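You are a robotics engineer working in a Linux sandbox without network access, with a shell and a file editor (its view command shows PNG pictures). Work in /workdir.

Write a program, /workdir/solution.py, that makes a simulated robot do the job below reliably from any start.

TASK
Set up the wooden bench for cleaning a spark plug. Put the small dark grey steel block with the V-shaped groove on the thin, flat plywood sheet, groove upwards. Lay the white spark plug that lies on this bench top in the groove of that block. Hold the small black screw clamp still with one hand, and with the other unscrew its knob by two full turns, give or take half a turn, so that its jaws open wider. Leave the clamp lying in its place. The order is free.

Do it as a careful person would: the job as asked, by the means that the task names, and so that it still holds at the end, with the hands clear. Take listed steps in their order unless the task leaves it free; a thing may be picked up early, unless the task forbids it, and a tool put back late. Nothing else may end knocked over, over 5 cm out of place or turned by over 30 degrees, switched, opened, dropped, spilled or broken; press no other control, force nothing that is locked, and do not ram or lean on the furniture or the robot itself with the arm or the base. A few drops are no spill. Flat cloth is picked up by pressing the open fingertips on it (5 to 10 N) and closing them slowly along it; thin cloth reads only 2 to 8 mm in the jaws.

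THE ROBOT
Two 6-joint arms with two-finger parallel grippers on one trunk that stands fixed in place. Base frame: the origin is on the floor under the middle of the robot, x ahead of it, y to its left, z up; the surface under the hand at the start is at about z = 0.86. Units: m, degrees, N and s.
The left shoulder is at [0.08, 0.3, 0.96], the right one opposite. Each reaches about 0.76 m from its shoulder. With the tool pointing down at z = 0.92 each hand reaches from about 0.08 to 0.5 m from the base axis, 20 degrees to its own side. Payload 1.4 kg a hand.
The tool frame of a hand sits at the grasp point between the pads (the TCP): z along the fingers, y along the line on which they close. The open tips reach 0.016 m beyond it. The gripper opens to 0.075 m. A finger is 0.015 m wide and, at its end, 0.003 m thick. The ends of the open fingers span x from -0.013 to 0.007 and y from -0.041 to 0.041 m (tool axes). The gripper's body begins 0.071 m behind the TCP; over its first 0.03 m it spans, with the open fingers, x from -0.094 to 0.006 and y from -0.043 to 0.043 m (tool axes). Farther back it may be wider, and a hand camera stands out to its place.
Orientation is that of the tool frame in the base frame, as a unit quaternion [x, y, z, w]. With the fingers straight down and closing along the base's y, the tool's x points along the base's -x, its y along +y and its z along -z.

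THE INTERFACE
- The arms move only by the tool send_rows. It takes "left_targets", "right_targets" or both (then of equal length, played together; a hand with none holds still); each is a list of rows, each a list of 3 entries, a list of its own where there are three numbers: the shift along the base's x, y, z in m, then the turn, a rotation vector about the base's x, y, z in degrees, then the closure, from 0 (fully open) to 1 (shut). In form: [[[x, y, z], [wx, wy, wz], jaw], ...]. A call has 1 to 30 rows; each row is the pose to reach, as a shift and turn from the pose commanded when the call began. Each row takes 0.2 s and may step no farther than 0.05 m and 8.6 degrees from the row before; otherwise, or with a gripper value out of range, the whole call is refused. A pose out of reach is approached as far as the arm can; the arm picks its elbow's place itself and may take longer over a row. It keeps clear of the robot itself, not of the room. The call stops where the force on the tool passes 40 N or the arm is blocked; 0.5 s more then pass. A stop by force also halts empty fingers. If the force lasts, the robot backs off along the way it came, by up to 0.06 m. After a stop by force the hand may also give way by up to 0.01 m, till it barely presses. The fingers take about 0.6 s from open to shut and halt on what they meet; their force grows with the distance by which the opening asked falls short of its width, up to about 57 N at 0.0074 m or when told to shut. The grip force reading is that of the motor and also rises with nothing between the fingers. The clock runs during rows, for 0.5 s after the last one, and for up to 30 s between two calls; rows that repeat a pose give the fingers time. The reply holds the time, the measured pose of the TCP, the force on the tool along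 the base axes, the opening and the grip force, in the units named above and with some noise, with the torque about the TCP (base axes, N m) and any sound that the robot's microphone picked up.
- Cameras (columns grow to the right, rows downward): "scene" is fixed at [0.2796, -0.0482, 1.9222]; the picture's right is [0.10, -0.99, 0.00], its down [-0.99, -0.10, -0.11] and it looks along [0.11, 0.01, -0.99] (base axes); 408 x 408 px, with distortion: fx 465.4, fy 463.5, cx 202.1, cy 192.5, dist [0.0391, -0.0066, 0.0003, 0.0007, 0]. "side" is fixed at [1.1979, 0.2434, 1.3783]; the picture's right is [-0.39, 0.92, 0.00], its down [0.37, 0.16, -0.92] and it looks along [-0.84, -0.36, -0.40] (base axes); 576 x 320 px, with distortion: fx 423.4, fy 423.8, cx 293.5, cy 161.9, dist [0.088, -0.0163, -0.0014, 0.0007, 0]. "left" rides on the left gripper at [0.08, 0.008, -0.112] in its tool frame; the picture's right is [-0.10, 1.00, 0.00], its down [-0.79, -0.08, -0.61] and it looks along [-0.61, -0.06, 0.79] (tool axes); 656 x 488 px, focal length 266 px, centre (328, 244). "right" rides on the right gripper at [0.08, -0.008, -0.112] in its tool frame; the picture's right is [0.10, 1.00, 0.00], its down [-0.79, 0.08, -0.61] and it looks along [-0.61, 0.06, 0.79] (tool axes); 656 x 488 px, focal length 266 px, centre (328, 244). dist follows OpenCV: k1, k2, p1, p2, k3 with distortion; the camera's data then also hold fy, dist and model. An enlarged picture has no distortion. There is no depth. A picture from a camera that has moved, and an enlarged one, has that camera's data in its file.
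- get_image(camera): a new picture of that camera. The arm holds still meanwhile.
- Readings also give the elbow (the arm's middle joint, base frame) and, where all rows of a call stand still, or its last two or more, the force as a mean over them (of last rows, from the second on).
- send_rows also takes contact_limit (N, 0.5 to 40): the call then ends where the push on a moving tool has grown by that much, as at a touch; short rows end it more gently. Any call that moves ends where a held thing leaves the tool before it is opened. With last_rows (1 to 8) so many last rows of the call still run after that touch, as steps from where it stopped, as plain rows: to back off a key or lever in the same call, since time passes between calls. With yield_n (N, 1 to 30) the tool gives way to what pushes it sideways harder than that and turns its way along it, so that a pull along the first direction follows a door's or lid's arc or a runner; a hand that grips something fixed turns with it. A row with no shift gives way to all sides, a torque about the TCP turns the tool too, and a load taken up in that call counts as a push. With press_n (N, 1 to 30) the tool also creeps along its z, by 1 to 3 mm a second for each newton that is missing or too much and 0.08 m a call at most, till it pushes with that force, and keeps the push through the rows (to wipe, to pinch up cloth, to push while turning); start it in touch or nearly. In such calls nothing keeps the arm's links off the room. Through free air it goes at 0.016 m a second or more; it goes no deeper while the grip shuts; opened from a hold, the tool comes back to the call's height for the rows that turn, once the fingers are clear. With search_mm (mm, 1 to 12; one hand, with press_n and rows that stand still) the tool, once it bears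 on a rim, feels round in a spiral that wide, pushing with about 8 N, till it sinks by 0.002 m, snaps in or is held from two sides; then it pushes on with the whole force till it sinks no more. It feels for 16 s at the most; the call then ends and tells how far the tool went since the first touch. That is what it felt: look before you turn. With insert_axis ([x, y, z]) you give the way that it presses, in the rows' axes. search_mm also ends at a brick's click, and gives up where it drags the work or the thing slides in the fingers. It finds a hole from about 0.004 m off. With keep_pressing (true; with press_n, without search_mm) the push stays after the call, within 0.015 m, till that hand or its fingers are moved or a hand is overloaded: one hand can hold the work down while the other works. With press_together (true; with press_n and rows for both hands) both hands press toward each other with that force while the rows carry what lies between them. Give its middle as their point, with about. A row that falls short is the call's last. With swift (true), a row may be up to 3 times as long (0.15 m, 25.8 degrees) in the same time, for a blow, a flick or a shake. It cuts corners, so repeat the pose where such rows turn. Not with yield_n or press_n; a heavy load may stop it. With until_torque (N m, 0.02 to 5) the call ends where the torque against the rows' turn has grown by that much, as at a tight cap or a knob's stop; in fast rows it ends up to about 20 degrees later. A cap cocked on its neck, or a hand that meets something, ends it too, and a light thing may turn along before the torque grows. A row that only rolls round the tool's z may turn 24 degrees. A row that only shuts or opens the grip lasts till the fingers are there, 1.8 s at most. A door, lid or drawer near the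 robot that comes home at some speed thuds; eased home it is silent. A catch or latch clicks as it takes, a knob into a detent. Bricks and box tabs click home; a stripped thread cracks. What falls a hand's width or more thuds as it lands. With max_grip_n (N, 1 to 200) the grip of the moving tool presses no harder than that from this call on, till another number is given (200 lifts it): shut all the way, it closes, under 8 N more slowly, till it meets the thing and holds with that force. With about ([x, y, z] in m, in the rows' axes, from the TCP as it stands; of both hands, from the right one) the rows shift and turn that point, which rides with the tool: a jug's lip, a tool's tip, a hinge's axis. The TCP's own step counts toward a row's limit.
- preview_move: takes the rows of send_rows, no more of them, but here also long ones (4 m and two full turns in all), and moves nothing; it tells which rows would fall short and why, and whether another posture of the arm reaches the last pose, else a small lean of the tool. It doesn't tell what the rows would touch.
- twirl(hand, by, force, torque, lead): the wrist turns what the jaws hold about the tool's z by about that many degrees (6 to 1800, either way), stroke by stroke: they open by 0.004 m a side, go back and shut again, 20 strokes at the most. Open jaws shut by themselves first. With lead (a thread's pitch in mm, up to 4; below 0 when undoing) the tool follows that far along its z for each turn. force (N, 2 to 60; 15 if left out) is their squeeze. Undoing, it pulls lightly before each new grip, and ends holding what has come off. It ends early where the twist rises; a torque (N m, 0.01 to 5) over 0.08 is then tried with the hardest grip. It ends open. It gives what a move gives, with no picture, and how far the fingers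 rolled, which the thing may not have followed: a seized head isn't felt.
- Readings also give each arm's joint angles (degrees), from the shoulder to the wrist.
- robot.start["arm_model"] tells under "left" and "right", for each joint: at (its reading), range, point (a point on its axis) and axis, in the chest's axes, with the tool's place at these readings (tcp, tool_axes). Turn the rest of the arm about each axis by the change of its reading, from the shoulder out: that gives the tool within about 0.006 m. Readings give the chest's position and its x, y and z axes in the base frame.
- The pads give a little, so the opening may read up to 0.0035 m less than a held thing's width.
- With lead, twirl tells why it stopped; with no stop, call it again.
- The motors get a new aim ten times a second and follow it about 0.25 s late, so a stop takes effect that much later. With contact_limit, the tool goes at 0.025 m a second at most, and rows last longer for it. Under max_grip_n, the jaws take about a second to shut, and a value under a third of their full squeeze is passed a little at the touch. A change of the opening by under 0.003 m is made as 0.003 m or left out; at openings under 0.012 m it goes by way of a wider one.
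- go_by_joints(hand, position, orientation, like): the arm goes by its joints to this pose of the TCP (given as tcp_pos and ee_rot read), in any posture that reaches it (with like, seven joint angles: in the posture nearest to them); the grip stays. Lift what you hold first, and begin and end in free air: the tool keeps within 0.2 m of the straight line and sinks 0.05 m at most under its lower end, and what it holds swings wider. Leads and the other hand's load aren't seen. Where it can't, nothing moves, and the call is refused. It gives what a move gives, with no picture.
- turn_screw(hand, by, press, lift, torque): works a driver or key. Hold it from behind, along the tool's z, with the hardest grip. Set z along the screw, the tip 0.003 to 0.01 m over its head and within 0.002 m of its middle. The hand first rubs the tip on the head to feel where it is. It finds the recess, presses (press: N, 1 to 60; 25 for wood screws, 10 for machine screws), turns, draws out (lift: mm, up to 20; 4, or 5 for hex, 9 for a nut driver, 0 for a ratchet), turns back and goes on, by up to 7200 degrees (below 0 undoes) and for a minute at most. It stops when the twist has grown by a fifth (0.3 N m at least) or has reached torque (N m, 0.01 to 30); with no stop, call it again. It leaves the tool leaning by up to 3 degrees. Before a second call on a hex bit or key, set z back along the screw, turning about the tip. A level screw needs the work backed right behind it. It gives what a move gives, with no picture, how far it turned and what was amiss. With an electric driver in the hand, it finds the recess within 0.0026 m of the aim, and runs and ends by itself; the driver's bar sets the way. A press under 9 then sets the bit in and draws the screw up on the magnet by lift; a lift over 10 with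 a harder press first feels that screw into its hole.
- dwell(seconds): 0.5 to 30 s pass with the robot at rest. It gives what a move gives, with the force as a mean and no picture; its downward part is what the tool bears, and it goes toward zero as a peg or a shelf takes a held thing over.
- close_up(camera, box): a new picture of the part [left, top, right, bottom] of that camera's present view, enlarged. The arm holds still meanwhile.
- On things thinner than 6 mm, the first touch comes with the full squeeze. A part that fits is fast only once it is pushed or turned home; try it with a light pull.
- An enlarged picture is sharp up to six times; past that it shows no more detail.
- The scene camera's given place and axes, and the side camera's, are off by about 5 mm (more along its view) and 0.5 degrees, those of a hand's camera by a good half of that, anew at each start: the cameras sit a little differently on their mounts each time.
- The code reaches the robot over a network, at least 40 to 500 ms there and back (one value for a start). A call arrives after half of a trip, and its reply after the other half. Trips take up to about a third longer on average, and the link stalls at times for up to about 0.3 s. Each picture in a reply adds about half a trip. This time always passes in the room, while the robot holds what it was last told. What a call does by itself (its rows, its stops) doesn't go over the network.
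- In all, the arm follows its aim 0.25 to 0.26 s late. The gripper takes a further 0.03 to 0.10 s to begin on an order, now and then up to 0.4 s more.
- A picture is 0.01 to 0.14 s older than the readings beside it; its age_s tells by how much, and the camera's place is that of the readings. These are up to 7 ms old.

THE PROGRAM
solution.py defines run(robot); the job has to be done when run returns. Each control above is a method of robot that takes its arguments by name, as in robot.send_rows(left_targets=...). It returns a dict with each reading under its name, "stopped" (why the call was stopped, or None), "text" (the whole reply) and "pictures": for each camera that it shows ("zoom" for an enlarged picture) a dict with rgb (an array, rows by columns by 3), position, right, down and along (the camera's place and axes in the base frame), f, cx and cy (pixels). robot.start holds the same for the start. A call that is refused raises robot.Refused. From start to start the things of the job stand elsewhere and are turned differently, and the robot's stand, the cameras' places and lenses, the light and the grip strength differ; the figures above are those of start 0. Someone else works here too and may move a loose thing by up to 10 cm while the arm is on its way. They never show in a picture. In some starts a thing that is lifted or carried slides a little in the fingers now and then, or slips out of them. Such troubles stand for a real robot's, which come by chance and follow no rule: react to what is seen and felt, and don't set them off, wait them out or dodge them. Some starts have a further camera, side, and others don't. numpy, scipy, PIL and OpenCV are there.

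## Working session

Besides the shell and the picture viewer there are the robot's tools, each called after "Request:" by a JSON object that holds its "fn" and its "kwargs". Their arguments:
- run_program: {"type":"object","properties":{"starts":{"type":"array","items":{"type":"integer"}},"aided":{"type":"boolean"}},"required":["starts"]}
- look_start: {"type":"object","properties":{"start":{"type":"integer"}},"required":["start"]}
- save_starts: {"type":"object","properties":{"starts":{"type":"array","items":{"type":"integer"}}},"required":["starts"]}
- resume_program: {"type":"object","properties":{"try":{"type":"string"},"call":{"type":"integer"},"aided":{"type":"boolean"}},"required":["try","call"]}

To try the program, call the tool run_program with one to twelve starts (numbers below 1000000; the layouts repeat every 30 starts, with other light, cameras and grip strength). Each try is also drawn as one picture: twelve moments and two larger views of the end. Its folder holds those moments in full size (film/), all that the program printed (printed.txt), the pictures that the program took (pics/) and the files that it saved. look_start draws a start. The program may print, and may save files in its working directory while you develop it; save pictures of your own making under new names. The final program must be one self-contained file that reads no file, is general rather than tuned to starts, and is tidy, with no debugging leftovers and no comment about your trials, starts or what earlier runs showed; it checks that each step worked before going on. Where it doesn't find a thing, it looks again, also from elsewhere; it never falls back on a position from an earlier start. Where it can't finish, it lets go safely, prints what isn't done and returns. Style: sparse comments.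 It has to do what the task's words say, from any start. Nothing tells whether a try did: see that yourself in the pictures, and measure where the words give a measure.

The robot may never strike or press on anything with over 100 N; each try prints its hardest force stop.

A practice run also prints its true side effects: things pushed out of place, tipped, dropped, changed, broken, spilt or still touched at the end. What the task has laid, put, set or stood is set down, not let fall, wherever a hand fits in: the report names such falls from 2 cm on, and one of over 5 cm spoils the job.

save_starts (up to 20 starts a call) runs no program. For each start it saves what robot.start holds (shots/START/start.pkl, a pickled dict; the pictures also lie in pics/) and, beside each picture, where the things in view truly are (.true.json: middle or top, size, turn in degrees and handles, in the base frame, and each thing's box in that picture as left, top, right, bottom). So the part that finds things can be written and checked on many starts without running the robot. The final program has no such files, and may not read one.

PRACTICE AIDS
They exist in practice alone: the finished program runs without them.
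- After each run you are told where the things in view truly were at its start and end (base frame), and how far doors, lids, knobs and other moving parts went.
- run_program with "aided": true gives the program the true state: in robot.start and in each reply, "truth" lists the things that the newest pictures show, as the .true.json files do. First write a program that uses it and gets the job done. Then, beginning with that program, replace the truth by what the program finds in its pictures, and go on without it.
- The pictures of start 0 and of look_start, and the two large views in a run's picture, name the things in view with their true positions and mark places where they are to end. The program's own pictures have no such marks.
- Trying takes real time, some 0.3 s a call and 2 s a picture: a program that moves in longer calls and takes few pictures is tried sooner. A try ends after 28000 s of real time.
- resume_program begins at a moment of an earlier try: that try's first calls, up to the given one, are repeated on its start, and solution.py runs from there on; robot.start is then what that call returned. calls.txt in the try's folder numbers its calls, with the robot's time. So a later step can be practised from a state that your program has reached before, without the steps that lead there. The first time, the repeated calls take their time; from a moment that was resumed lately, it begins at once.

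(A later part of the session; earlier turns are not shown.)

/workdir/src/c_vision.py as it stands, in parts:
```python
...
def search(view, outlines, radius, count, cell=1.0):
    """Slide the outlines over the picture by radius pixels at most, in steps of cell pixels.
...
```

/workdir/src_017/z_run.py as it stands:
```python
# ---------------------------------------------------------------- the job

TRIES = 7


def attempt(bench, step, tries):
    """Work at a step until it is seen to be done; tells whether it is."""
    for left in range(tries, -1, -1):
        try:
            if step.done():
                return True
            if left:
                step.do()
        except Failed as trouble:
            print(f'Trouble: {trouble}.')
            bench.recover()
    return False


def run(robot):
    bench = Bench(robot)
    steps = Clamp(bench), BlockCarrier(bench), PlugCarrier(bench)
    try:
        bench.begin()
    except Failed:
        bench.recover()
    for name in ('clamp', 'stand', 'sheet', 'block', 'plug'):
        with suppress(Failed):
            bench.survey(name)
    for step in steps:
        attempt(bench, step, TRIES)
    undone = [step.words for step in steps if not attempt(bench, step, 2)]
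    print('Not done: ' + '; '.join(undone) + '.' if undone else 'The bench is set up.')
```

Request:
{"fn": "run_program", "kwargs": {"starts": [93,33,78,86]}}

```text
start 93: the program ran to its end; ended at 336 s after 180 calls; force stops 0; side effects: none; picture: runs/026_start93/film.png
truly, at the start (base frame, m): vee block middle [0.472, 0.171, 0.873], turned -95.0 degrees; plywood backing board middle [0.575, -0.18, 0.863], turned -92.0 degrees; spark plug middle [0.448, 0.32, 0.869], turned 168.0 degrees; small screw clamp middle [0.599, 0.145, 0.944], turned 180.0 degrees; small screw clamp knob middle [0.528, 0.172, 0.944], turned to 0.0 degrees (shut -2880.0, open 3360.0); small screw clamp screw middle [0.585, 0.172, 0.944], slid to -0.0 (shut -0.024, open 0.028); salt block middle [0.6, 0.159, 0.897], turned -90.0 degrees; drivers drawer middle [0.585, -0.36, 0.728], slid to 0.0 (shut 0.0, open 0.35); bits drawer middle [0.585, 0.15, 0.728], slid to 0.0 (shut 0.0, open 0.35); middle batten screw middle [0.715, 0.27, 0.904], slid to 0.0 (shut 0.0, open 0.02); left batten screw middle [0.715, 0.34, 0.904], slid to 0.0 (shut 0.0, open 0.02); right batten screw middle [0.715, 0.2, 0.884], slid to 0.02 (shut 0.0, open 0.02); spliced cable piece middle [0.75, -0.28, 0.864], turned -87.0 degrees; steel parts dish middle [0.715, 0.52, 0.876], turned -90.0 degrees; spliced cable piece middle [0.79, -0.28, 0.864], turned -87.0 degrees; pack J release button middle [0.762, -0.452, 0.881], slid to -0.0 (shut 0.0, open 0.003)
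truly, at the end (base frame, m): vee block middle [0.521, -0.123, 0.879], turned -142.0 degrees; plywood backing board middle [0.575, -0.18, 0.863], turned -92.0 degrees; spark plug middle [0.448, 0.32, 0.869], turned 168.0 degrees; small screw clamp middle [0.599, 0.145, 0.944], turned 180.0 degrees; small screw clamp knob middle [0.528, 0.172, 0.944], turned to 0.0 degrees (shut -2880.0, open 3360.0)
truly, parts that move: small screw clamp knob turns from -2880 (shut) to 3360 (open) degrees: 0 at the start, 0 to 0 on the way, 0 at the end; small screw clamp screw slides from -24 (shut) to 28 (open) mm: -0 at the start, -0 to -0 on the way, -0 at the end; drivers drawer slides from 0 (shut) to 350 (open) mm: 0 at the start, 0 to 0 on the way, 0 at the end; bits drawer slides from 0 (shut) to 350 (open) mm: 0 at the start, 0 to 0 on the way, 0 at the end; middle batten screw slides from 0 (shut) to 20 (open) mm: 0 at the start, 0 to 0 on the way, 0 at the end; left batten screw slides from 0 (shut) to 20 (open) mm: 0 at the start, 0 to 0 on the way, 0 at the end; right batten screw slides from 0 (shut) to 20 (open) mm: 20 at the start, 20 to 20 on the way, 20 at the end; pack J release button slides from 0 (shut) to 3 (open) mm: -0 at the start, -0 to -0 on the way, -0 at the end
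wish 1 []
[]

start 33: the program ran to its end; ended at 341 s after 198 calls; force stops 0; side effects: none; picture: runs/026_start33/film.png
truly, at the start (base frame, m): vee block middle [0.472, 0.171, 0.873], turned -95.0 degrees; plywood backing board middle [0.575, -0.18, 0.863], turned -92.0 degrees; spark plug middle [0.448, 0.32, 0.869], turned 168.0 degrees; small screw clamp middle [0.599, 0.145, 0.944], turned 180.0 degrees; small screw clamp knob middle [0.528, 0.172, 0.944], turned to 0.0 degrees (shut -2880.0, open 3360.0); small screw clamp screw middle [0.585, 0.172, 0.944], slid to -0.0 (shut -0.024, open 0.028); salt block middle [0.6, 0.159, 0.897], turned -90.0 degrees; drivers drawer middle [0.585, -0.36, 0.728], slid to 0.0 (shut 0.0, open 0.35); bits drawer middle [0.585, 0.15, 0.728], slid to 0.0 (shut 0.0, open 0.35); middle batten screw middle [0.715, 0.27, 0.904], slid to 0.0 (shut 0.0, open 0.02); left batten screw middle [0.715, 0.34, 0.904], slid to 0.0 (shut 0.0, open 0.02); right batten screw middle [0.715, 0.2, 0.884], slid to 0.02 (shut 0.0, open 0.02); spliced cable piece middle [0.75, -0.28, 0.864], turned -87.0 degrees; steel parts dish middle [0.715, 0.52, 0.876], turned -90.0 degrees; spliced cable piece middle [0.79, -0.28, 0.864], turned -87.0 degrees; pack H release button middle [0.732, -0.087, 0.881], slid to -0.0 (shut 0.0, open 0.003)
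truly, at the end (base frame, m): vee block middle [0.522, -0.122, 0.879], turned 38.0 degrees; plywood backing board middle [0.575, -0.18, 0.863], turned -92.0 degrees; spark plug middle [0.448, 0.32, 0.869], turned 168.0 degrees; small screw clamp middle [0.605, 0.137, 0.944], turned -154.0 degrees; small screw clamp knob middle [0.53, 0.13, 0.944], turned to -6.5 degrees (shut -2880.0, open 3360.0)
truly, parts that move: small screw clamp knob turns from -2880 (shut) to 3360 (open) degrees: 0 at the start, -6.5 to 0 on the way, -6.5 at the end; small screw clamp screw slides from -24 (shut) to 28 (open) mm: -0 at the start, -0.1 to -0 on the way, -0.1 at the end; drivers drawer slides from 0 (shut) to 350 (open) mm: 0 at the start, 0 to 0 on the way, 0 at the end; bits drawer slides from 0 (shut) to 350 (open) mm: 0 at the start, 0 to 0 on the way, 0 at the end; middle batten screw slides from 0 (shut) to 20 (open) mm: 0 at the start, 0 to 0 on the way, 0 at the end; left batten screw slides from 0 (shut) to 20 (open) mm: 0 at the start, 0 to 0 on the way, 0 at the end; right batten screw slides from 0 (shut) to 20 (open) mm: 20 at the start, 20 to 20 on the way, 20 at the end; pack H release button slides from 0 (shut) to 3 (open) mm: -0 at the start, -0 to -0 on the way, -0 at the end
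Trouble: the block is not where it was.
wish 1 []
[]

start 78: the program ran to its end; ended at 293 s after 143 calls; force stops 0; side effects: none; picture: runs/026_start78/film.png
truly, at the start (base frame, m): vee block middle [0.435, 0.074, 0.873], turned -108.0 degrees; plywood backing board middle [0.525, -0.252, 0.863], turned 106.0 degrees; spark plug middle [0.47, 0.202, 0.869], turned 162.0 degrees; small screw clamp middle [0.599, 0.045, 0.944], turned 180.0 degrees; small screw clamp knob middle [0.528, 0.072, 0.944], turned to 0.0 degrees (shut -2880.0, open 3360.0); drivers drawer middle [0.585, -0.46, 0.728], slid to 0.0 (shut 0.0, open 0.35); small screw clamp screw middle [0.585, 0.072, 0.944], slid to -0.0 (shut -0.024, open 0.028); salt block middle [0.6, 0.059, 0.897], turned -90.0 degrees; left batten screw middle [0.715, 0.24, 0.904], slid to 0.0 (shut 0.0, open 0.02); steel parts dish middle [0.715, 0.42, 0.876], turned -90.0 degrees; middle batten screw middle [0.715, 0.17, 0.904], slid to 0.0 (shut 0.0, open 0.02); bits drawer middle [0.585, 0.05, 0.728], slid to 0.0 (shut 0.0, open 0.35); trimmer spares drawer middle [0.585, 0.56, 0.728], slid to 0.0 (shut 0.0, open 0.35); spliced cable piece middle [0.75, -0.38, 0.864], turned -87.0 degrees; right batten screw middle [0.715, 0.1, 0.884], slid to 0.02 (shut 0.0, open 0.02); drill battery pack middle [0.78, -0.195, 0.885], turned -10.0 degrees
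truly, at the end (base frame, m): vee block middle [0.446, -0.173, 0.879], turned -163.0 degrees; plywood backing board middle [0.525, -0.252, 0.863], turned 106.0 degrees; spark plug middle [0.47, 0.202, 0.869], turned 162.0 degrees; small screw clamp middle [0.599, 0.045, 0.944], turned 180.0 degrees; small screw clamp knob middle [0.528, 0.072, 0.944], turned to 0.0 degrees (shut -2880.0, open 3360.0)
truly, parts that move: small screw clamp knob turns from -2880 (shut) to 3360 (open) degrees: 0 at the start, 0 to 0 on the way, 0 at the end; drivers drawer slides from 0 (shut) to 350 (open) mm: 0 at the start, 0 to 0 on the way, 0 at the end; small screw clamp screw slides from -24 (shut) to 28 (open) mm: -0 at the start, -0 to -0 on the way, -0 at the end; left batten screw slides from 0 (shut) to 20 (open) mm: 0 at the start, 0 to 0 on the way, 0 at the end; middle batten screw slides from 0 (shut) to 20 (open) mm: 0 at the start, 0 to 0 on the way, 0 at the end; bits drawer slides from 0 (shut) to 350 (open) mm: 0 at the start, 0 to 0 on the way, 0 at the end; trimmer spares drawer slides from 0 (shut) to 350 (open) mm: 0 at the start, 0 to 0 on the way, 0 at the end; right batten screw slides from 0 (shut) to 20 (open) mm: 20 at the start, 20 to 20 on the way, 20 at the end
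wish 1 []
[]

start 86: the program ran to its end; ended at 277 s after 122 calls; force stops 0; side effects: none; picture: runs/026_start86/film.png
truly, at the start (base frame, m): vee block middle [0.419, 0.052, 0.873], turned -50.0 degrees; plywood backing board middle [0.451, -0.16, 0.863], turned -75.0 degrees; spark plug middle [0.514, 0.208, 0.869], turned -101.0 degrees; small screw clamp middle [0.549, 0.095, 0.944], turned 180.0 degrees; small screw clamp knob middle [0.478, 0.122, 0.944], turned to 0.0 degrees (shut -2880.0, open 3360.0); small screw clamp screw middle [0.535, 0.122, 0.944], slid to -0.0 (shut -0.024, open 0.028); drivers drawer middle [0.535, -0.41, 0.728], slid to 0.0 (shut 0.0, open 0.35); salt block middle [0.55, 0.109, 0.897], turned -90.0 degrees; left batten screw middle [0.665, 0.29, 0.904], slid to 0.0 (shut 0.0, open 0.02); middle batten screw middle [0.665, 0.22, 0.904], slid to 0.0 (shut 0.0, open 0.02); bits drawer middle [0.535, 0.1, 0.728], slid to 0.0 (shut 0.0, open 0.35); spliced cable piece middle [0.7, -0.33, 0.864], turned -87.0 degrees; right batten screw middle [0.665, 0.15, 0.884], slid to 0.02 (shut 0.0, open 0.02); steel parts dish middle [0.665, 0.47, 0.876], turned -90.0 degrees; pack H release button middle [0.682, -0.137, 0.881], slid to -0.0 (shut 0.0, open 0.003); spliced cable piece middle [0.74, -0.33, 0.864], turned -87.0 degrees
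truly, at the end (base frame, m): vee block middle [0.411, -0.11, 0.879], turned -59.0 degrees; plywood backing board middle [0.451, -0.16, 0.863], turned -75.0 degrees; spark plug middle [0.514, 0.208, 0.869], turned -101.0 degrees; small screw clamp middle [0.551, 0.094, 0.944], turned 179.0 degrees; small screw clamp knob middle [0.481, 0.123, 0.944], turned to -5.3 degrees (shut -2880.0, open 3360.0)
truly, parts that move: small screw clamp knob turns from -2880 (shut) to 3360 (open) degrees: 0 at the start, -5.7 to 0 on the way, -5.3 at the end; small screw clamp screw slides from -24 (shut) to 28 (open) mm: -0 at the start, -0 to -0 on the way, -0 at the end; drivers drawer slides from 0 (shut) to 350 (open) mm: 0 at the start, 0 to 0 on the way, 0 at the end; left batten screw slides from 0 (shut) to 20 (open) mm: 0 at the start, 0 to 0 on the way, 0 at the end; middle batten screw slides from 0 (shut) to 20 (open) mm: 0 at the start, 0 to 0 on the way, 0 at the end; bits drawer slides from 0 (shut) to 350 (open) mm: 0 at the start, 0 to 0 on the way, 0 at the end; right batten screw slides from 0 (shut) to 20 (open) mm: 20 at the start, 20 to 20 on the way, 20 at the end; pack H release button slides from 0 (shut) to 3 (open) mm: -0 at the start, -0 to -0 on the way, -0 at the end
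Trouble: the block is not where it was.
wish 1 []
[]
```

```bash
cd /workdir; for s in 33 86; do echo == $s; grep -E "PLAN|FAILED|STANCE|TOPPLED|find block|STOP|clamp|stand" runs/026_start$s/log.txt | grep -v cand | cut -c1-200; done
```

```text
== 33
[6 t11] fit#3 scene:clamp score 0.78 [0.78] [1.] step [2.5 0.5 6.6] [-0.  -0.1  0.3] at (599.2,142.7,939.6 h-0.1 t0.3) 0.5s
[6 t11] find clamp scene True (599.7,143.7,944.0 h-0.1 t0.1) 2.0s
[8 t11] fit#4 scene:stand score 0.57 [0.57] [0.93] step [-0.8  0.8 -1.3] [ 0.  -3.1 -2.4] at (600.6,157.3,860.1 h179.9 t0.0) 0.3s
[8 t11] find stand scene True (601.0,157.8,860.0 h179.9 t0.0) 0.5s
[18 t11] find block scene True (473.2,168.6,860.0 h-4.3 t0.0) 3.4s
[28 t42] STANCE 0
[28 t42] PLAN block left cost 8.9 w0.022 pick (467.4,170.4,882.2 h175.0 t150.1)s5 drop (449.0,122.6,882.1 h150.0 t150.0)s5 goal (453.5,120.0,860.0 h-30.0 t0.0) final False askew 0
[30 t49] PLAN block left cost 8.9 w0.022 pick (467.4,170.9,882.2 h174.8 t150.1)s5 drop (449.0,122.6,882.1 h150.0 t150.0)s5 goal (453.5,120.0,860.0 h-30.0 t0.0) final False askew 0
[34 t55] FAILED the block is not where it was
[48 t75] find block scene False  3.3s
[52 t75] find block side True (632.2,-250.5,866.0 h54.5 t0.1) 2.7s
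[60 t98] find block left False  1.7s
[67 t112] find block right False  2.3s
[71 t125] find block left True (475.8,253.4,860.0 h173.7 t0.1) 1.0s
[76 t140] STANCE 0
[76 t140] PLAN block left cost 3.9 w0.05 pick (477.3,255.3,883.1 h-96.3 t165.1)s5 drop (485.7,240.0,883.5 h180.0 t135.0)s5 goal (504.4,240.0,869.5 h90.0 t60.0)s2 final True askew 0
[78 t145] PLAN block left cost 3.9 w0.05 pick (477.8,254.9,883.1 h-96.2 t165.1)s5 drop (485.7,240.0,883.5 h180.0 t135.0)s5 goal (504.4,240.0,869.5 h90.0 t60.0)s2 final True askew 0
[113 t195] find block scene False  2.5s
[123 t195] find block side True (475.7,235.1,860.0 h90.1 t0.1) 2.5s
[129 t207] find block left True (493.8,237.8,871.0 h89.8 t90.0)s2 1.3s
[131 t214] STANCE 2
[131 t214] TOPPLED
[134 t214] PLAN block left cost 4.4 w0.05 pick (477.0,237.4,880.1 h178.4 t150.1)s5 drop (448.0,37.4,885.9 h30.0 t150.0)s5 goal (446.9,36.8,865.5 h-60.0 t30.0) final True askew 0
[136 t221] PLAN block left cost 4.3 w0.05 pick (476.5,237.1,880.1 h179.8 t150.1)s5 drop (447.0,37.4,885.9 h30.0 t150.0)s5 goal (445.9,36.8,865.5 h-60.0 t30.0) final True askew 0
[162 t268] find block scene True (451.0,36.7,860.0 h121.5 t0.1) 2.2s
[168 t277] find block left True (451.5,35.1,860.0 h121.5 t0.1) 1.7s
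[170 t285] PLAN block left cost 5.8 w0.022 pick (447.5,41.4,880.4 h121.4 t134.9)s3 drop (509.0,-114.5,886.4 h127.9 t135.0)s5 goal (513.6,-120.3,866.0 h128.0 t0.1) final True askew 0
[172 t294] PLAN block left cost 5.8 w0.022 pick (447.3,41.4,880.4 h121.2 t134.8)s3 drop (508.9,-114.4,886.4 h127.9 t135.0)s5 goal (513.5,-120.3,866.0 h128.0 t0.1) final True askew 0
== 86
[6 t12] fit#3 scene:clamp score 0.79 [0.79] [1.] step [-0.3 -0.   1.3] [ 0.1 -0.1 -0.2] at (549.5,98.1,942.8 h0.2 t0.1) 0.5s
[6 t12] find clamp scene True (550.5,97.9,944.0 h0.2 t0.0) 2.1s
[8 t12] fit#4 scene:stand score 0.80 [0.8] [1.] step [-0.6  1.6 -0.6] [ 0.  -0.1 -0.3] at (551.4,111.4,860.1 h0.3 t0.0) 0.3s
[8 t12] find stand scene True (551.3,111.3,860.0 h0.3 t0.0) 0.6s
[15 t12] find block scene True (421.6,52.2,860.0 h40.2 t0.1) 2.6s
[26 t54] STANCE 0
[26 t54] PLAN block left cost 4.3 w0.05 pick (418.8,58.0,880.4 h130.1 t135.0)s5 drop (423.6,162.7,886.2 h-90.0 t165.0)s5 goal (423.6,148.7,869.5 h180.0 t60.0)s1 final True askew 0
[28 t63] FAILED the block is not where it was
[39 t87] find block scene True (414.0,108.5,860.0 h45.7 t0.1) 2.6s
[43 t104] STANCE 0
[43 t104] PLAN block left cost 4.2 w0.05 pick (411.0,112.4,882.1 h135.7 t150.0)s5 drop (414.7,165.3,885.1 h-90.0 t150.0)s5 goal (414.7,148.7,869.5 h180.0 t60.0)s1 final True askew 0
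[45 t114] PLAN block left cost 4.2 w0.05 pick (411.1,112.3,882.1 h135.7 t150.1)s5 drop (414.8,165.3,885.1 h-90.0 t150.0)s5 goal (414.8,148.7,869.5 h180.0 t60.0)s1 final True askew 0
[70 t165] find block scene True (418.1,147.2,871.0 h2.5 t89.7)s2 2.2s
[74 t176] find block left True (416.6,148.4,870.9 h1.7 t90.0)s2 0.9s
[76 t183] STANCE 2
[76 t183] TOPPLED
[79 t183] PLAN block left cost 3.8 w0.05 pick (417.4,163.7,880.1 h-87.5 t150.2)s5 drop (415.5,-115.5,891.9 h120.0 t150.0)s5 goal (414.9,-114.4,871.5 h-150.0 t30.0) final True askew 0
[81 t192] PLAN block left cost 3.8 w0.05 pick (417.3,164.2,880.0 h-87.6 t150.3)s5 drop (415.4,-115.5,891.9 h120.0 t150.0)s5 goal (414.8,-114.4,871.5 h-150.0 t30.0) final True askew 0
[109 t251] find block scene True (414.6,-113.4,866.0 h30.5 t0.1) 2.2s
[120 t262] find block right True (412.5,-88.5,866.0 h37.3 t0.0) 3.8s
```

View /workdir/runs/026_start33/film.png

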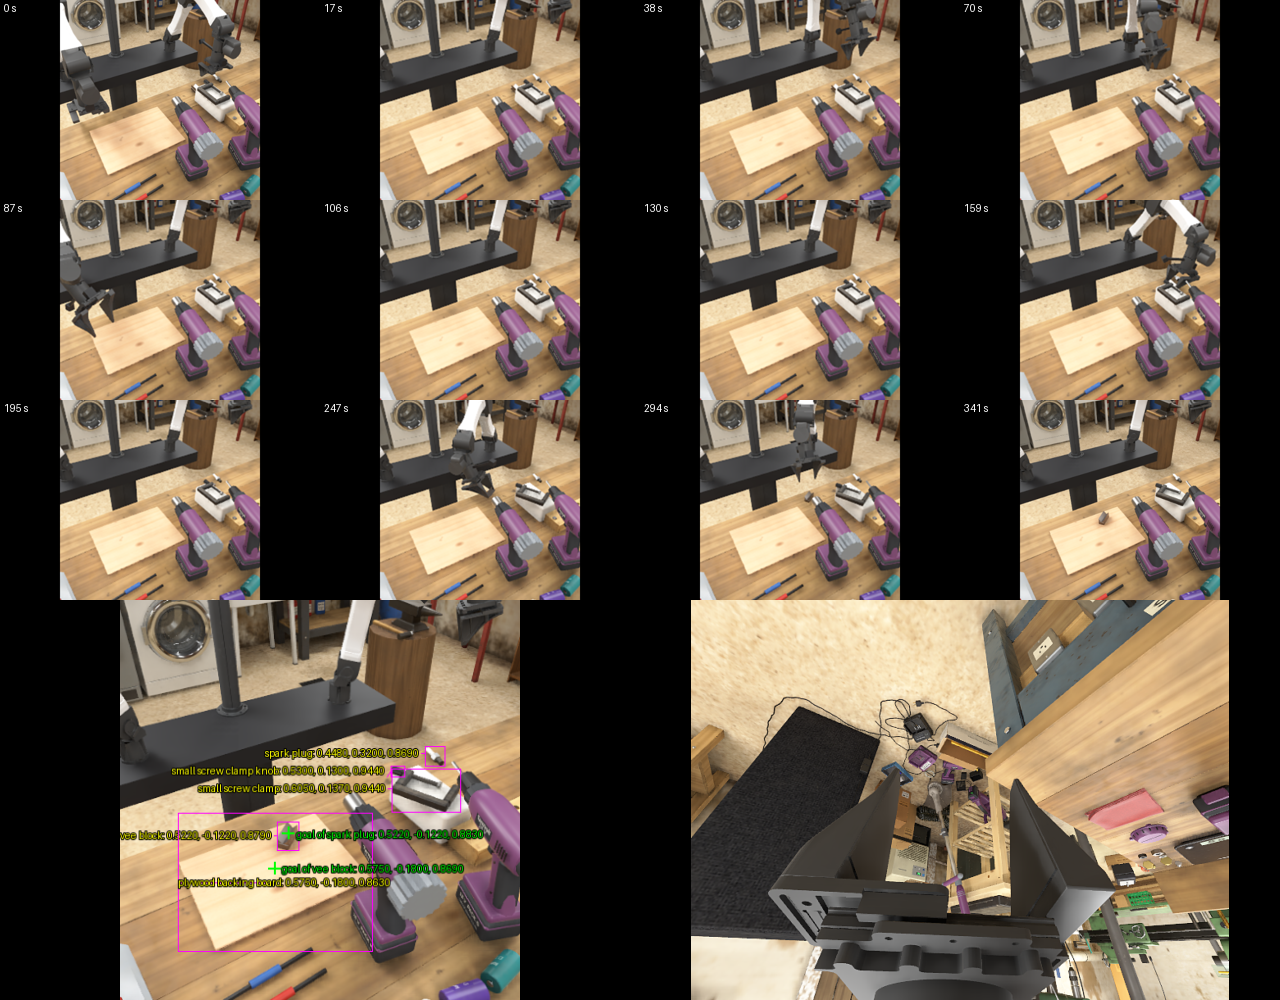

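```bash
cd /workdir; cat > t34.py <<'E'
import sys,glob,re
for d in sorted(glob.glob(f'runs/{sys.argv[1]}_start*')):
    print('==',d);fits=[];on=False
    for l in open(d+'/log.txt'):
        m=re.search(r'fit#(\d+) (\w+):block score ([\d.]+) .* at \(([-\d.]+),([-\d.]+),.* h([-\d.]+) t[\d.]+\)(s\d)?',l)
        if 'cand block' in l: fits=[]
        if m: fits.append(f"{m[7] or 's0'}:{m[3]}#{m[1]}")
        if 'SET DOWN' in l or 'left the tool' in l: on=True
        if 'find block' in l and on: print(' ',l.strip()[:75],' '.join(fits))
        if 'FAILED' in l or 'TOPPLED' in l: print(' ',l.strip()[:100])
E
python t34.py 026
```

```text
== runs/026_start33
  [34 t55] FAILED the block is not where it was
  [113 t195] find block scene False  2.5s s5:0.25#41 s3:0.31#42 s1:0.21#43 s0:0.24#44 s4:0.31#45 s2:0.19#46 s0:0.16#47 s5:0.21#48 s3:0.25#49
  [123 t195] find block side True (475.7,235.1,860.0 h90.1 t0.1) 2.5s s0:0.52#50 s4:0.38#51 s0:0.38#52 s3:0.31#53 s4:0.23#54 s4:0.19#55 s3:0.38#56 s3:0.17#57 s3:0.20#58
  [129 t207] find block left True (493.8,237.8,871.0 h89.8 t90.0)s2 1.3s s2:0.63#59 s0:0.47#60 s5:0.43#61 s1:0.54#62
  [131 t214] TOPPLED
  [162 t268] find block scene True (451.0,36.7,860.0 h121.5 t0.1) 2.2s s0:0.58#73 s5:0.44#74 s2:0.31#75 s1:0.30#76
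  [168 t277] find block left True (451.5,35.1,860.0 h121.5 t0.1) 1.7s s0:0.58#77 s5:0.50#78 s1:0.36#79 s2:0.36#80
== runs/026_start78
  [61 t115] find block scene True (433.8,118.8,871.0 h59.5 t89.9)s2 3.7s s1:0.51#16 s2:0.57#17 s5:0.44#18 s0:0.41#19 s4:0.24#20 s4:0.26#21 s3:0.26#22 s3:0.30#23 s3:0.23#24
  [67 t127] find block left True (433.7,119.0,871.0 h58.7 t90.0)s2 1.6s s2:0.62#25 s0:0.47#26 s1:0.58#27 s5:0.41#28
  [69 t135] TOPPLED
  [105 t200] find block scene True (426.1,-46.9,860.0 h119.7 t0.2) 1.8s s5:0.52#39 s0:0.54#40 s1:0.41#41 s2:0.41#42 s3:0.36#43
  [110 t210] find block right True (432.9,-50.6,860.0 h116.9 t0.1) 1.4s s0:0.59#44 s5:0.59#45 s1:0.52#46
== runs/026_start86
  [28 t63] FAILED the block is not where it was
  [70 t165] find block scene True (418.1,147.2,871.0 h2.5 t89.7)s2 2.2s s2:0.61#24 s1:0.52#25 s0:0.45#26 s5:0.45#27
  [74 t176] find block left True (416.6,148.4,870.9 h1.7 t90.0)s2 0.9s s2:0.64#28 s1:0.54#29
  [76 t183] TOPPLED
  [109 t251] find block scene True (414.6,-113.4,866.0 h30.5 t0.1) 2.2s s0:0.64#40 s5:0.57#41 s2:0.39#42 s1:0.43#43
  [120 t262] find block right True (412.5,-88.5,866.0 h37.3 t0.0) 3.8s s0:0.55#44 s3:0.25#45 s3:0.28#46 s3:0.27#47 s4:0.23#48 s4:0.24#49 s3:0.24#50 s4:0.21#51 s5:0.39#52
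== runs/026_start93
  [64 t97] find block scene True (456.5,164.1,860.0 h149.8 t0.2) 3.5s s0:0.65#21 s5:0.52#22 s1:0.42#23 s3:0.49#24 s4:0.36#25 s5:0.44#26 s5:0.15#27 s2:0.52#28 s4:0.40#29
  [70 t109] find block left True (456.4,158.6,860.0 h150.1 t0.1) 1.6s s0:0.54#30 s5:0.48#31 s1:0.30#32 s0:0.55#33
  [102 t174] find block scene True (457.6,119.8,871.0 h30.5 t89.8)s2 2.0s s2:0.62#41 s0:0.39#42 s5:0.36#43 s1:0.49#44
  [105 t184] find block left True (458.9,114.9,871.0 h30.9 t90.0)s2 0.7s s2:0.68#45
  [107 t190] TOPPLED
  [141 t252] find block scene True (445.7,32.9,860.0 h121.3 t0.2) 2.1s s0:0.61#56 s5:0.47#57 s2:0.28#58 s1:0.30#59
  [147 t263] find block left True (449.1,31.2,860.0 h120.4 t0.1) 1.7s s0:0.55#60 s5:0.45#61 s1:0.33#62 s0:0.57#63
```

```bash
cd /workdir && ls && wc -l src/*.py && cat topple_main.py && cat src/z_run.py && cat build.sh
```

```text
__pycache__
build.sh
cal.pkl
cases
cs.py
dev.py
dev_tail.py
ed.py
exp_main.py
exp_settle.py
kin.py
lst.py
ortho.py
p1.py
pics
rect.py
rep.py
rq.py
runs
sheet.py
shots
solution.py
src
src_017
src_019
src_020
src_024
start0
t1.py
t10.py
t11.py
t12.py
t13.py
t14.py
t15.py
t16.py
t17.py
t18.py
t19.py
t2.py
t20.py
t21.py
t22.py
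t23.py
t24.py
t25.py
t26.py
t27.py
t28.py
t3.py
t30.py
t31.py
t32.py
t33.py
t34.py
t4.py
t5.py
t6.py
t7.py
t8.py
t9.py
topple_main.py
v
   94 src/a_geom.py
  133 src/b_shapes.py
  241 src/c_vision.py
   78 src/d_chain.py
  190 src/e_belief.py
  120 src/f_room.py
  124 src/g_arm.py
  169 src/h_eyes.py
  129 src/i_bench.py
  125 src/j_clamp.py
  170 src/k_plan.py
  188 src/l_carry.py
   28 src/z_run.py
 1789 total
exec_main = True
def attempt(bench, steps, tries):
    for left in range(tries, -1, -1):
        todo = list(steps)
        try:
            while todo and todo[0].done():
                todo.pop(0)
            if not (todo and left):
                break
            todo[0].do()
        except (Failed, np.linalg.LinAlgError) as trouble:
            print(f'Trouble: {trouble}.')
            bench.recover()
    return todo
class Toppler(BlockRighter):
    def __init__(self, bench, wish, seed):
        super().__init__(bench); self.wish = wish; self.seed = seed
    def done(self):
        super().done()
        k = which_stance(self.belief.place('block')); P('STANCE', k)
        return k in {1: (1, 2), 2: (3, 4), 3: (5,)}[self.wish]
    def goals(self):
        k = which_stance(self.belief.place('block'))
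        S = stance('y', 80) if self.wish == 2 else stance('x', 60) if k == 0 else stance('x', 165)
        g = self.planner.alike(self.planner.rests([S] * 6))
        return g, np.random.default_rng(self.seed).uniform(0, 4, len(g))
def run(robot):
    bench = Bench(robot)
    bench.begin()
    bench.survey('clamp', 'stand')
    seed = int(robot.start['pictures']['scene']['f'] * 1000) % 1000
    wish = WISH[seed % len(WISH)]
    print('wish', wish, attempt(bench, [Toppler(bench, wish, seed)], 5))
    P('TOPPLED')
    print([s.words for s in attempt(bench, [BlockRighter(bench), BlockCarrier(bench)], 6)])
WISH = [1]
# ---------------------------------------------------------------- the job

def attempt(bench, steps, tries):
    """Work at the first of the steps that is not seen to be done until all are; returns those that are left."""
    for left in range(tries, -1, -1):
        todo = list(steps)
        try:
            while todo and todo[0].done():
                todo.pop(0)
            if not (todo and left):
                break
            todo[0].do()
        except (Failed, np.linalg.LinAlgError) as trouble:
            print(f'Trouble: {trouble}.')
            bench.recover()
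    return todo


def run(robot):
    bench = Bench(robot)
    jobs = [Clamp(bench)], [BlockRighter(bench), BlockCarrier(bench), PlugCarrier(bench)]
    try:
        bench.begin()
    except Failed:
        bench.recover()
    for tries in (6, 2):
        undone = [step.words for steps in jobs for step in attempt(bench, steps, tries * len(steps))]
    print('Not done: ' + '; '.join(undone) + '.' if undone else 'The bench is set up.')
#!/bin/bash
# build.sh [main file] : development build
cd /workdir; cat src/[a-y]_*.py ${1:-src/z_run.py} dev_tail.py > solution.py; python -m py_compile solution.py
```

```bash
cd /workdir && cat src/b_shapes.py src/e_belief.py
```

```text
# ---------------------------------------------------------------- shapes (drawn in mm)

DARK, WHITE, SHINY, STEEL = range(4)


def bevelled_box(low, high, bevel, steps=1):
    low, high = np.array(low, float), np.array(high, float)
    ways = [w for w in itertools.product(range(steps + 1), repeat=3) if sum(w) == steps]
    return np.array([np.where(side, high - bevel, low + bevel) + (2 * np.array(side) - 1) * bevel * way
                     for side in itertools.product((0, 1), repeat=3) for way in unit(ways)])


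def rod(profile, sides=16, y=0.0, phase=0.0):
    """Rings of (x, radius) round an axis along x."""
    angles = np.radians(phase) + np.arange(sides) * 2 * np.pi / sides
    return np.array([[x, y + r * np.cos(a), r * np.sin(a)] for x, r in profile for a in angles])


class Shape:
    """Convex parts (corners, tone, whether creases show) with points sampled along their edges.

    error is how far the real edges may lie from the drawn ones."""

    def __init__(self, parts, spacing=2.0, error=0.3):
        self.hulls, self.error, rows = [], error, []
        for corners, tone, creased in parts:
            hull = ConvexHull(corners)
            faces = hull.equations
            self.hulls.append(np.unique(faces.round(5), axis=0) * [1, 1, 1, MM])
            for i, neighbours in enumerate(hull.neighbors):
                for j in neighbours[neighbours > i]:
                    bend = faces[i, :3] @ faces[j, :3]
                    if bend > 0.9999:
                        continue
                    a, b = corners[np.intersect1d(hull.simplices[i], hull.simplices[j])]
                    count = max(1, round(np.linalg.norm(b - a) / spacing))
                    rows += [np.r_[(a + (b - a) * (k + 0.5) / count) * MM, unit(b - a), faces[i, :3],
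                                   faces[j, :3], tone, creased and bend < 0.87] for k in range(count)]
        rows = np.array(rows)
        for a, b in ((6, 9), (9, 6)):
            outside = rows[:, a:a + 3]
            inward = unit(outside * (outside * rows[:, b:b + 3]).sum(1, keepdims=True) - rows[:, b:b + 3])
            probes = np.c_[rows[:, :3] + 0.1 * MM * (outside + inward), np.ones(len(rows))]
            rows = rows[np.all([(probes @ hull.T).max(1) > 0 for hull in self.hulls], 0)]
        self.points, self.along, self.face_a, self.face_b = (rows[:, k:k + 3] for k in (0, 3, 6, 9))
        self.tone, self.creased = rows[:, 12].astype(int), rows[:, 13] > 0
        self.corners = np.vstack([part[0] for part in parts]) * MM

    def hit(self, eye, targets, reach=1.0):
        """Whether the rays from the eye meet the shape within reach times the way to the targets."""
        rays, met = targets - eye, np.zeros(len(targets), bool)
        for hull in self.hulls:
            gap, rate = hull[:, :3] @ eye + hull[:, 3], rays @ hull[:, :3].T
            at = -gap / np.where(np.abs(rate) < 1e-12, 1e-12, rate)
            enter = np.where(rate < 0, at, 0).max(1)
            met |= enter < np.minimum(np.where(rate >= 0, at, np.inf).min(1), reach)
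        return met

    def edges(self, eye, up):
        """The edge points seen from the eye: places, outward directions, tones, and which are outline."""
        sight = unit(eye - self.points)
        front_a, front_b = (self.face_a * sight).sum(1) > 0, (self.face_b * sight).sum(1) > 0
        keep = np.flatnonzero((front_a != front_b) | (front_a & self.creased))
        points, a, b, front_a, front_b, tone = (v[keep] for v in (self.points, self.face_a, self.face_b,
                                                                  front_a, front_b, self.tone))
        # Steel looks grey where it faces up; its other faces mirror the bench.
        grey_a, grey_b = (front & (tone == STEEL) & (face @ up > 0.5) for front, face in ((front_a, a), (front_b, b)))
        ridge = front_a & front_b & (grey_a != grey_b)
        out = unit(np.cross(self.along[keep], sight[keep]))
        away = np.where(ridge[:, None], (b - a) * np.where(grey_a, 1, -1)[:, None], a + b)
        out *= np.where((out * away).sum(1) < 0, -1, 1)[:, None]
        seen = ~self.hit(eye, points + 0.2 * MM * unit(a + b))
        outline = ridge | (front_a != front_b) & ~self.hit(eye, points + 0.7 * MM * out, np.inf)
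        tone = np.where(outline, np.where((tone == STEEL) & (grey_a == grey_b), DARK, tone), SHINY)
        return points[seen], out[seen], tone[seen], outline[seen]


BENCH_Z = 0.86
SHEET_SIZE = np.array([285, 205, 6]) * MM
BLOCK_SIZE = np.array([50, 22, 26]) * MM
STAND_SIZE = np.array([160, 75, 75]) * MM
BED_HEIGHT = 28.5 * MM
SCREW_Y, KNOB_END, PITCH = 27 * MM, -83 * MM, 3 * MM

# The block and the sheet have their origin in the middle of the foot; the groove runs along x.
BLOCK = Shape([(np.array([[x, s * y, z] for x in (-25, 25) for y, z in ((0, 0), (11, 0), (11, 26), (0, 15))]), STEEL, True)
               for s in (-1, 1)], 1.5)
SHEET = Shape([(bevelled_box((-142.5, -102.5, 0), (142.5, 102.5, 6), 0.3), WHITE, False)], 6, 1.0)
# The plug has its origin in the middle of the hexagon; x points to the terminal.
PLUG = Shape([(rod([(-26, 6.6), (-8.5, 6.6)]), DARK, False),
              (rod([(-8.5, 9.2), (-7.5, 10.4), (7.5, 10.4), (8.5, 9.2)], 6), SHINY, True),
              (rod([(8.5, 5.7), (40.5, 5.4)]), WHITE, False),
              (rod([(40.5, 2.4), (47.5, 2.4)]), SHINY, False)], 1.5)
# The clamp has its origin in the middle of the frame; the knob is at -x.
FRAME = Shape([(bevelled_box((-55, -37, -9), (55, -21, 9), 2.8), DARK, True),
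               (bevelled_box((-55, -21, -9), (-39, 37, 9), 2.8), DARK, True),
               (bevelled_box((41, -21, -9), (55, 37, 9), 2.8), DARK, True),
               (rod([(-58, 4.2), (3, 4.2)], y=27), DARK, False)])
SCREW = Shape([(rod([(-83, 7.6), (-82, 8.5), (-60, 8.5), (-59, 7.6)], y=27), DARK, False),
               (rod([(14.5, 7), (15.5, 8), (19.5, 8), (20.5, 7)], y=27), SHINY, False)], 1.0)
STAND = Shape([(bevelled_box((-80, -37.5, 0), (80, 37.5, 75), 8, 4), WHITE, False)], 4, 1.0)


def stance(axis, degrees):
    """The block turned about its middle and set on the ground."""
    T = spin(axis, degrees) @ shift(z=-BLOCK_SIZE[2] / 2)
    return shift(z=-apply(T, BLOCK.corners)[:, 2].min()) @ T


# The block rests upright, on a side, on an end or upside down. Tipped back, it settles nearer to upright.
STANCES, TIPPED = ([stance(axis, degrees - back * np.sign(degrees)) for axis, degrees in
                    (('x', 0), ('x', 90), ('x', -90), ('y', 90), ('y', -90), ('x', 180))] for back in (0, 60))


def which_stance(T):
    return np.argmax([S[2, :3] @ T[2, :3] for S in STANCES])


# A finger's cross-sections in the tool's axes: z, least x, greatest x, thickness.
FINGER = np.array([(16, -4, 4, 2), (14, -6.8, 5.8, 2.7), (5, -12.5, 6, 4.4), (-7, -20.5, 6, 6.3), (-20, -29.5, 6, 9),
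                   (-38, -43, 6.5, 14), (-55, -70, 6.5, 22), (-56, -90, 6.5, 22), (-71, -90, 6.5, 22)])


def finger_parts(width, count=len(FINGER) - 1, grown=0.0):
    return [np.array([[x, side * (width / MM / 2 + y), z + grown * (z > 15)] for z, least, most, thick in FINGER[k:k + 2]
                      for x in (least - grown, most + grown) for y in (-grown, thick + grown)])
            for side in (-1, 1) for k in range(count)]


FINGER_TIPS = Shape([(part, DARK, False) for part in finger_parts(0.075, 4)], 1.0)
HAND_BODY = [bevelled_box((-96, -48, -102), (9, 48, -69), 1), bevelled_box((-98, -32, -215), (-12, 32, -100), 8)]


# ---------------------------------------------------------------- what is believed

HANDS = ('left', 'right')
MOUNTS = {hand: pose((0.08, 0.008 * side, -0.112),
                     Rotation.from_euler('ZX', [90 + 5.6 * side, -37.75], degrees=True).as_matrix())
          for hand, side in zip(HANDS, (1, -1))}
SHAPES = dict(block=BLOCK, sheet=SHEET, plug=PLUG, clamp=FRAME, screw=SCREW, stand=STAND)
SMALL = ('block', 'plug')


def spread(mm, degrees):
    return np.r_[np.broadcast_to(mm, 3) * MM, np.radians(np.broadcast_to(degrees, 3))]


PLAY = spread(1.1, 0.3)
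LYING = spread((6, 6, 0.4), (0.3, 0.3, 6))
FOUND = spread((20, 20, 0.4), (0.3, 0.3, 4))
ASTRIDE = spread((0, 0, 3), (6, 6, 0))
TIPPING = np.radians(12)


class Belief:
    """A Kalman filter over the errors of the cameras and arms and the poses of the things.

    A thing's pose is kept in the axes of its parent: the room (None), a hand or another thing."""

    def __init__(self, chains):
        self.chains, self.anchors, self.parents, self.dropped = chains, {}, {}, {}
        spreads = {camera: spread(7, 0.6) for camera in ('scene', 'side')}
        for hand in HANDS:
            spreads[hand, 'joints'] = np.radians([0.8, 0.8, 0.8, 3, 2.5, 2.5])
            spreads[hand, 'base'] = spread(12, 0.5)
            spreads[hand, 'mount'] = spread(3.5, 0.3)
            spreads[hand, 'play'] = PLAY
        spreads.update({name: np.zeros(6) for name in SHAPES})
        self.slots = {key: slice(6 * k, 6 * k + 6) for k, key in enumerate(spreads)}
        self.x = np.zeros(6 * len(spreads))
        self.P = np.diag(np.concatenate(list(spreads.values())) ** 2)
        self.at_first = self.P.copy()
        self.q = {hand: chains[hand].zero for hand in HANDS}
        self.last_look = dict(self.q)

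    def __getitem__(self, key):
        return self.x[self.slots[key]]

    def __contains__(self, name):
        return name in self.anchors

    def base(self, hand):
        pivot = shift(0.45, 0, 0.9)
        return nudged(pivot, self[hand, 'base']) @ inverse(pivot)

    def tool(self, hand):
        """Where the hand truly is."""
        return nudged(self.base(hand) @ self.chains[hand].pose(self.q[hand] + self[hand, 'joints']), self[hand, 'play'])

    def bodies(self, hand, q):
        """True tool poses and joint places for a batch of joint readings."""
        T, points, _ = self.chains[hand].forward(q + self[hand, 'joints'])
        T = self.base(hand) @ T
        T[:, :3, 3] += self[hand, 'play'][:3]
        T[:, :3, :3] = turn(self[hand, 'play'][3:]) @ T[:, :3, :3]
        return T, apply(self.base(hand), points)

    def solve(self, hand, targets, seed=None, margin=np.radians(6)):
        """The joint readings at which the hand truly is at the targets, and which are reached."""
        T, errors = np.array(targets).reshape(-1, 4, 4), self[hand, 'joints']
        T[:, :3, 3] -= self[hand, 'play'][:3]
        T[:, :3, :3] = turn(-self[hand, 'play'][3:]) @ T[:, :3, :3]
        q, reached = self.chains[hand].solve(inverse(self.base(hand)) @ T, None if seed is None else seed + errors,
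                                             margin, errors)
        return q - errors, reached

    def place(self, name):
        """The pose of a thing or a hand in the room."""
        if name is None:
            return np.eye(4)
        if name in HANDS:
            return self.tool(name)
        return self.place(self.parents[name]) @ self.local(name)

    def local(self, name):
        return nudged(self.anchors[name], self[name])

    def camera(self, view):
        if view.camera in HANDS:
            return self.tool(view.camera) @ nudged(MOUNTS[view.camera], self[view.camera, 'mount'])
        return nudged(view.pose, self[view.camera])

    def put(self, name, T, sigma, parent=None):
        """Start anew with a thing, at a pose in its parent's axes."""
        slot = self.slots[name]
        self.anchors[name], self.parents[name] = T, parent
        self.x[slot] = self.P[slot] = self.P[:, slot] = 0
        self.P[slot, slot] = np.diag(sigma ** 2)

    def forget(self, name):
        self.anchors.pop(name, None)

    def drop(self, name):
        """A thing has fallen or rocked to rest near where it was."""
        self.dropped[name] = self.place(name)[:2, 3]
        self.forget(name)

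    def stances(self, name):
        return STANCES if name == 'block' and name in self.dropped else STANCES[:1]

    def loosen(self, name, sigma):
        slot = self.slots[name]
        self.P[slot, slot] += np.diag(sigma ** 2)

    def loosen_along(self, name, step):
        slot = self.slots[name]
        self.P[slot, slot] += np.outer(step, step)

    def reseat(self, name, sigma):
        """A thing may have shifted and turned, but only in the groove or on the sheet's edge can it tip."""
        upright = self.slots[name].start + np.arange(2, 5)
        self.x[upright] = self.P[upright] = self.P[:, upright] = 0
        self.loosen(name, sigma)
        if self.on_block(name):
            self.loosen_along(name, np.r_[0, 0, 0, TIPPING * self.place(name)[:3, 1]])
        elif name in SMALL and abs(self.inside_sheet(self.place(name))) < 0.025:
            self.loosen(name, ASTRIDE)

    def lay(self, name, T):
        self.put(name, T, np.zeros(6))
        self.reseat(name, FOUND)

    def on_block(self, name):
        return name == 'plug' and self.place(name)[2, 3] > BENCH_Z + 0.022

    def distrust(self):
        """After a mishap, be open to correcting the arms and cameras again."""
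        self.P += 0.05 * self.at_first

    def note_look(self, hand):
        """The play in the joints changes as the arm moves."""
        moved = np.degrees(np.abs(self.q[hand] - self.last_look[hand]).max())
        keep = 0.5 * (np.exp(-moved / 25) + np.exp(-moved))
        slot = self.slots[hand, 'play']
        self.x[slot] *= keep
        self.P[slot] *= keep
        self.P[:, slot] *= keep
        self.loosen((hand, 'play'), PLAY * np.sqrt(1 - keep ** 2))
        self.last_look[hand] = self.q[hand]

    def expect(self, view, names):
        """The poses of things or hands in the view's axes, their slopes over the state, and their covariance."""
        def seen():
            back = inverse(self.camera(view))
            return [back @ self.place(name) for name in names]

        poses, slopes, links = seen(), np.zeros((6 * len(names), len(self.x))), {view.camera, *names}
        for _ in range(2):
            links |= {self.parents.get(link) for link in links}
        for key, slot in self.slots.items():
            for k in range(slot.start, slot.stop) if (key if isinstance(key, str) else key[0]) in links else ():
                self.x[k] += 1e-5
                slopes[:, k] = differences(seen(), poses) / 1e-5
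                self.x[k] -= 1e-5
        return poses, slopes, slopes @ self.P @ slopes.T + np.diag(np.tile(spread(0.12, 0.08), len(names)) ** 2)

    def doubt(self, view, name):
        """How far across a view a thing may be from where it is expected (one sigma, m)."""
        return np.sqrt(np.linalg.eigvalsh(self.expect(view, [name])[2][:2, :2])[-1])

    def inside_sheet(self, T):
        """How far a pose lies within the sheet's outline."""
        if 'sheet' not in self:
            return -np.inf
        return (SHEET_SIZE / 2 - np.abs(apply(inverse(self.place('sheet')), T[:3, 3])))[:2].min()

    def supported(self, name, T):
        """A pose on the bench, raised where the block or the sheet lies under it."""
        if name == 'plug' and 'block' in self and not which_stance(self.place('block')):
            block = self.place('block')
            if (np.abs(apply(inverse(block), T[:3, 3])) < BLOCK_SIZE / 2 + 5 * MM)[:2].all():
                return shift(z=block[2, 3] + BED_HEIGHT - T[2, 3]) @ T
        return shift(z=SHEET_SIZE[2] * (name in SMALL and self.inside_sheet(T) > 0)) @ T

    def learn(self, expected, poses, covariance):
        """Take in a fit that began from what expect gave."""
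        priors, slopes, before = expected
        gain = self.P @ slopes.T @ np.linalg.inv(before)
        self.x += gain @ differences(poses, priors)
        self.P -= gain @ (before - covariance) @ gain.T
        self.P = (self.P + self.P.T) / 2
```

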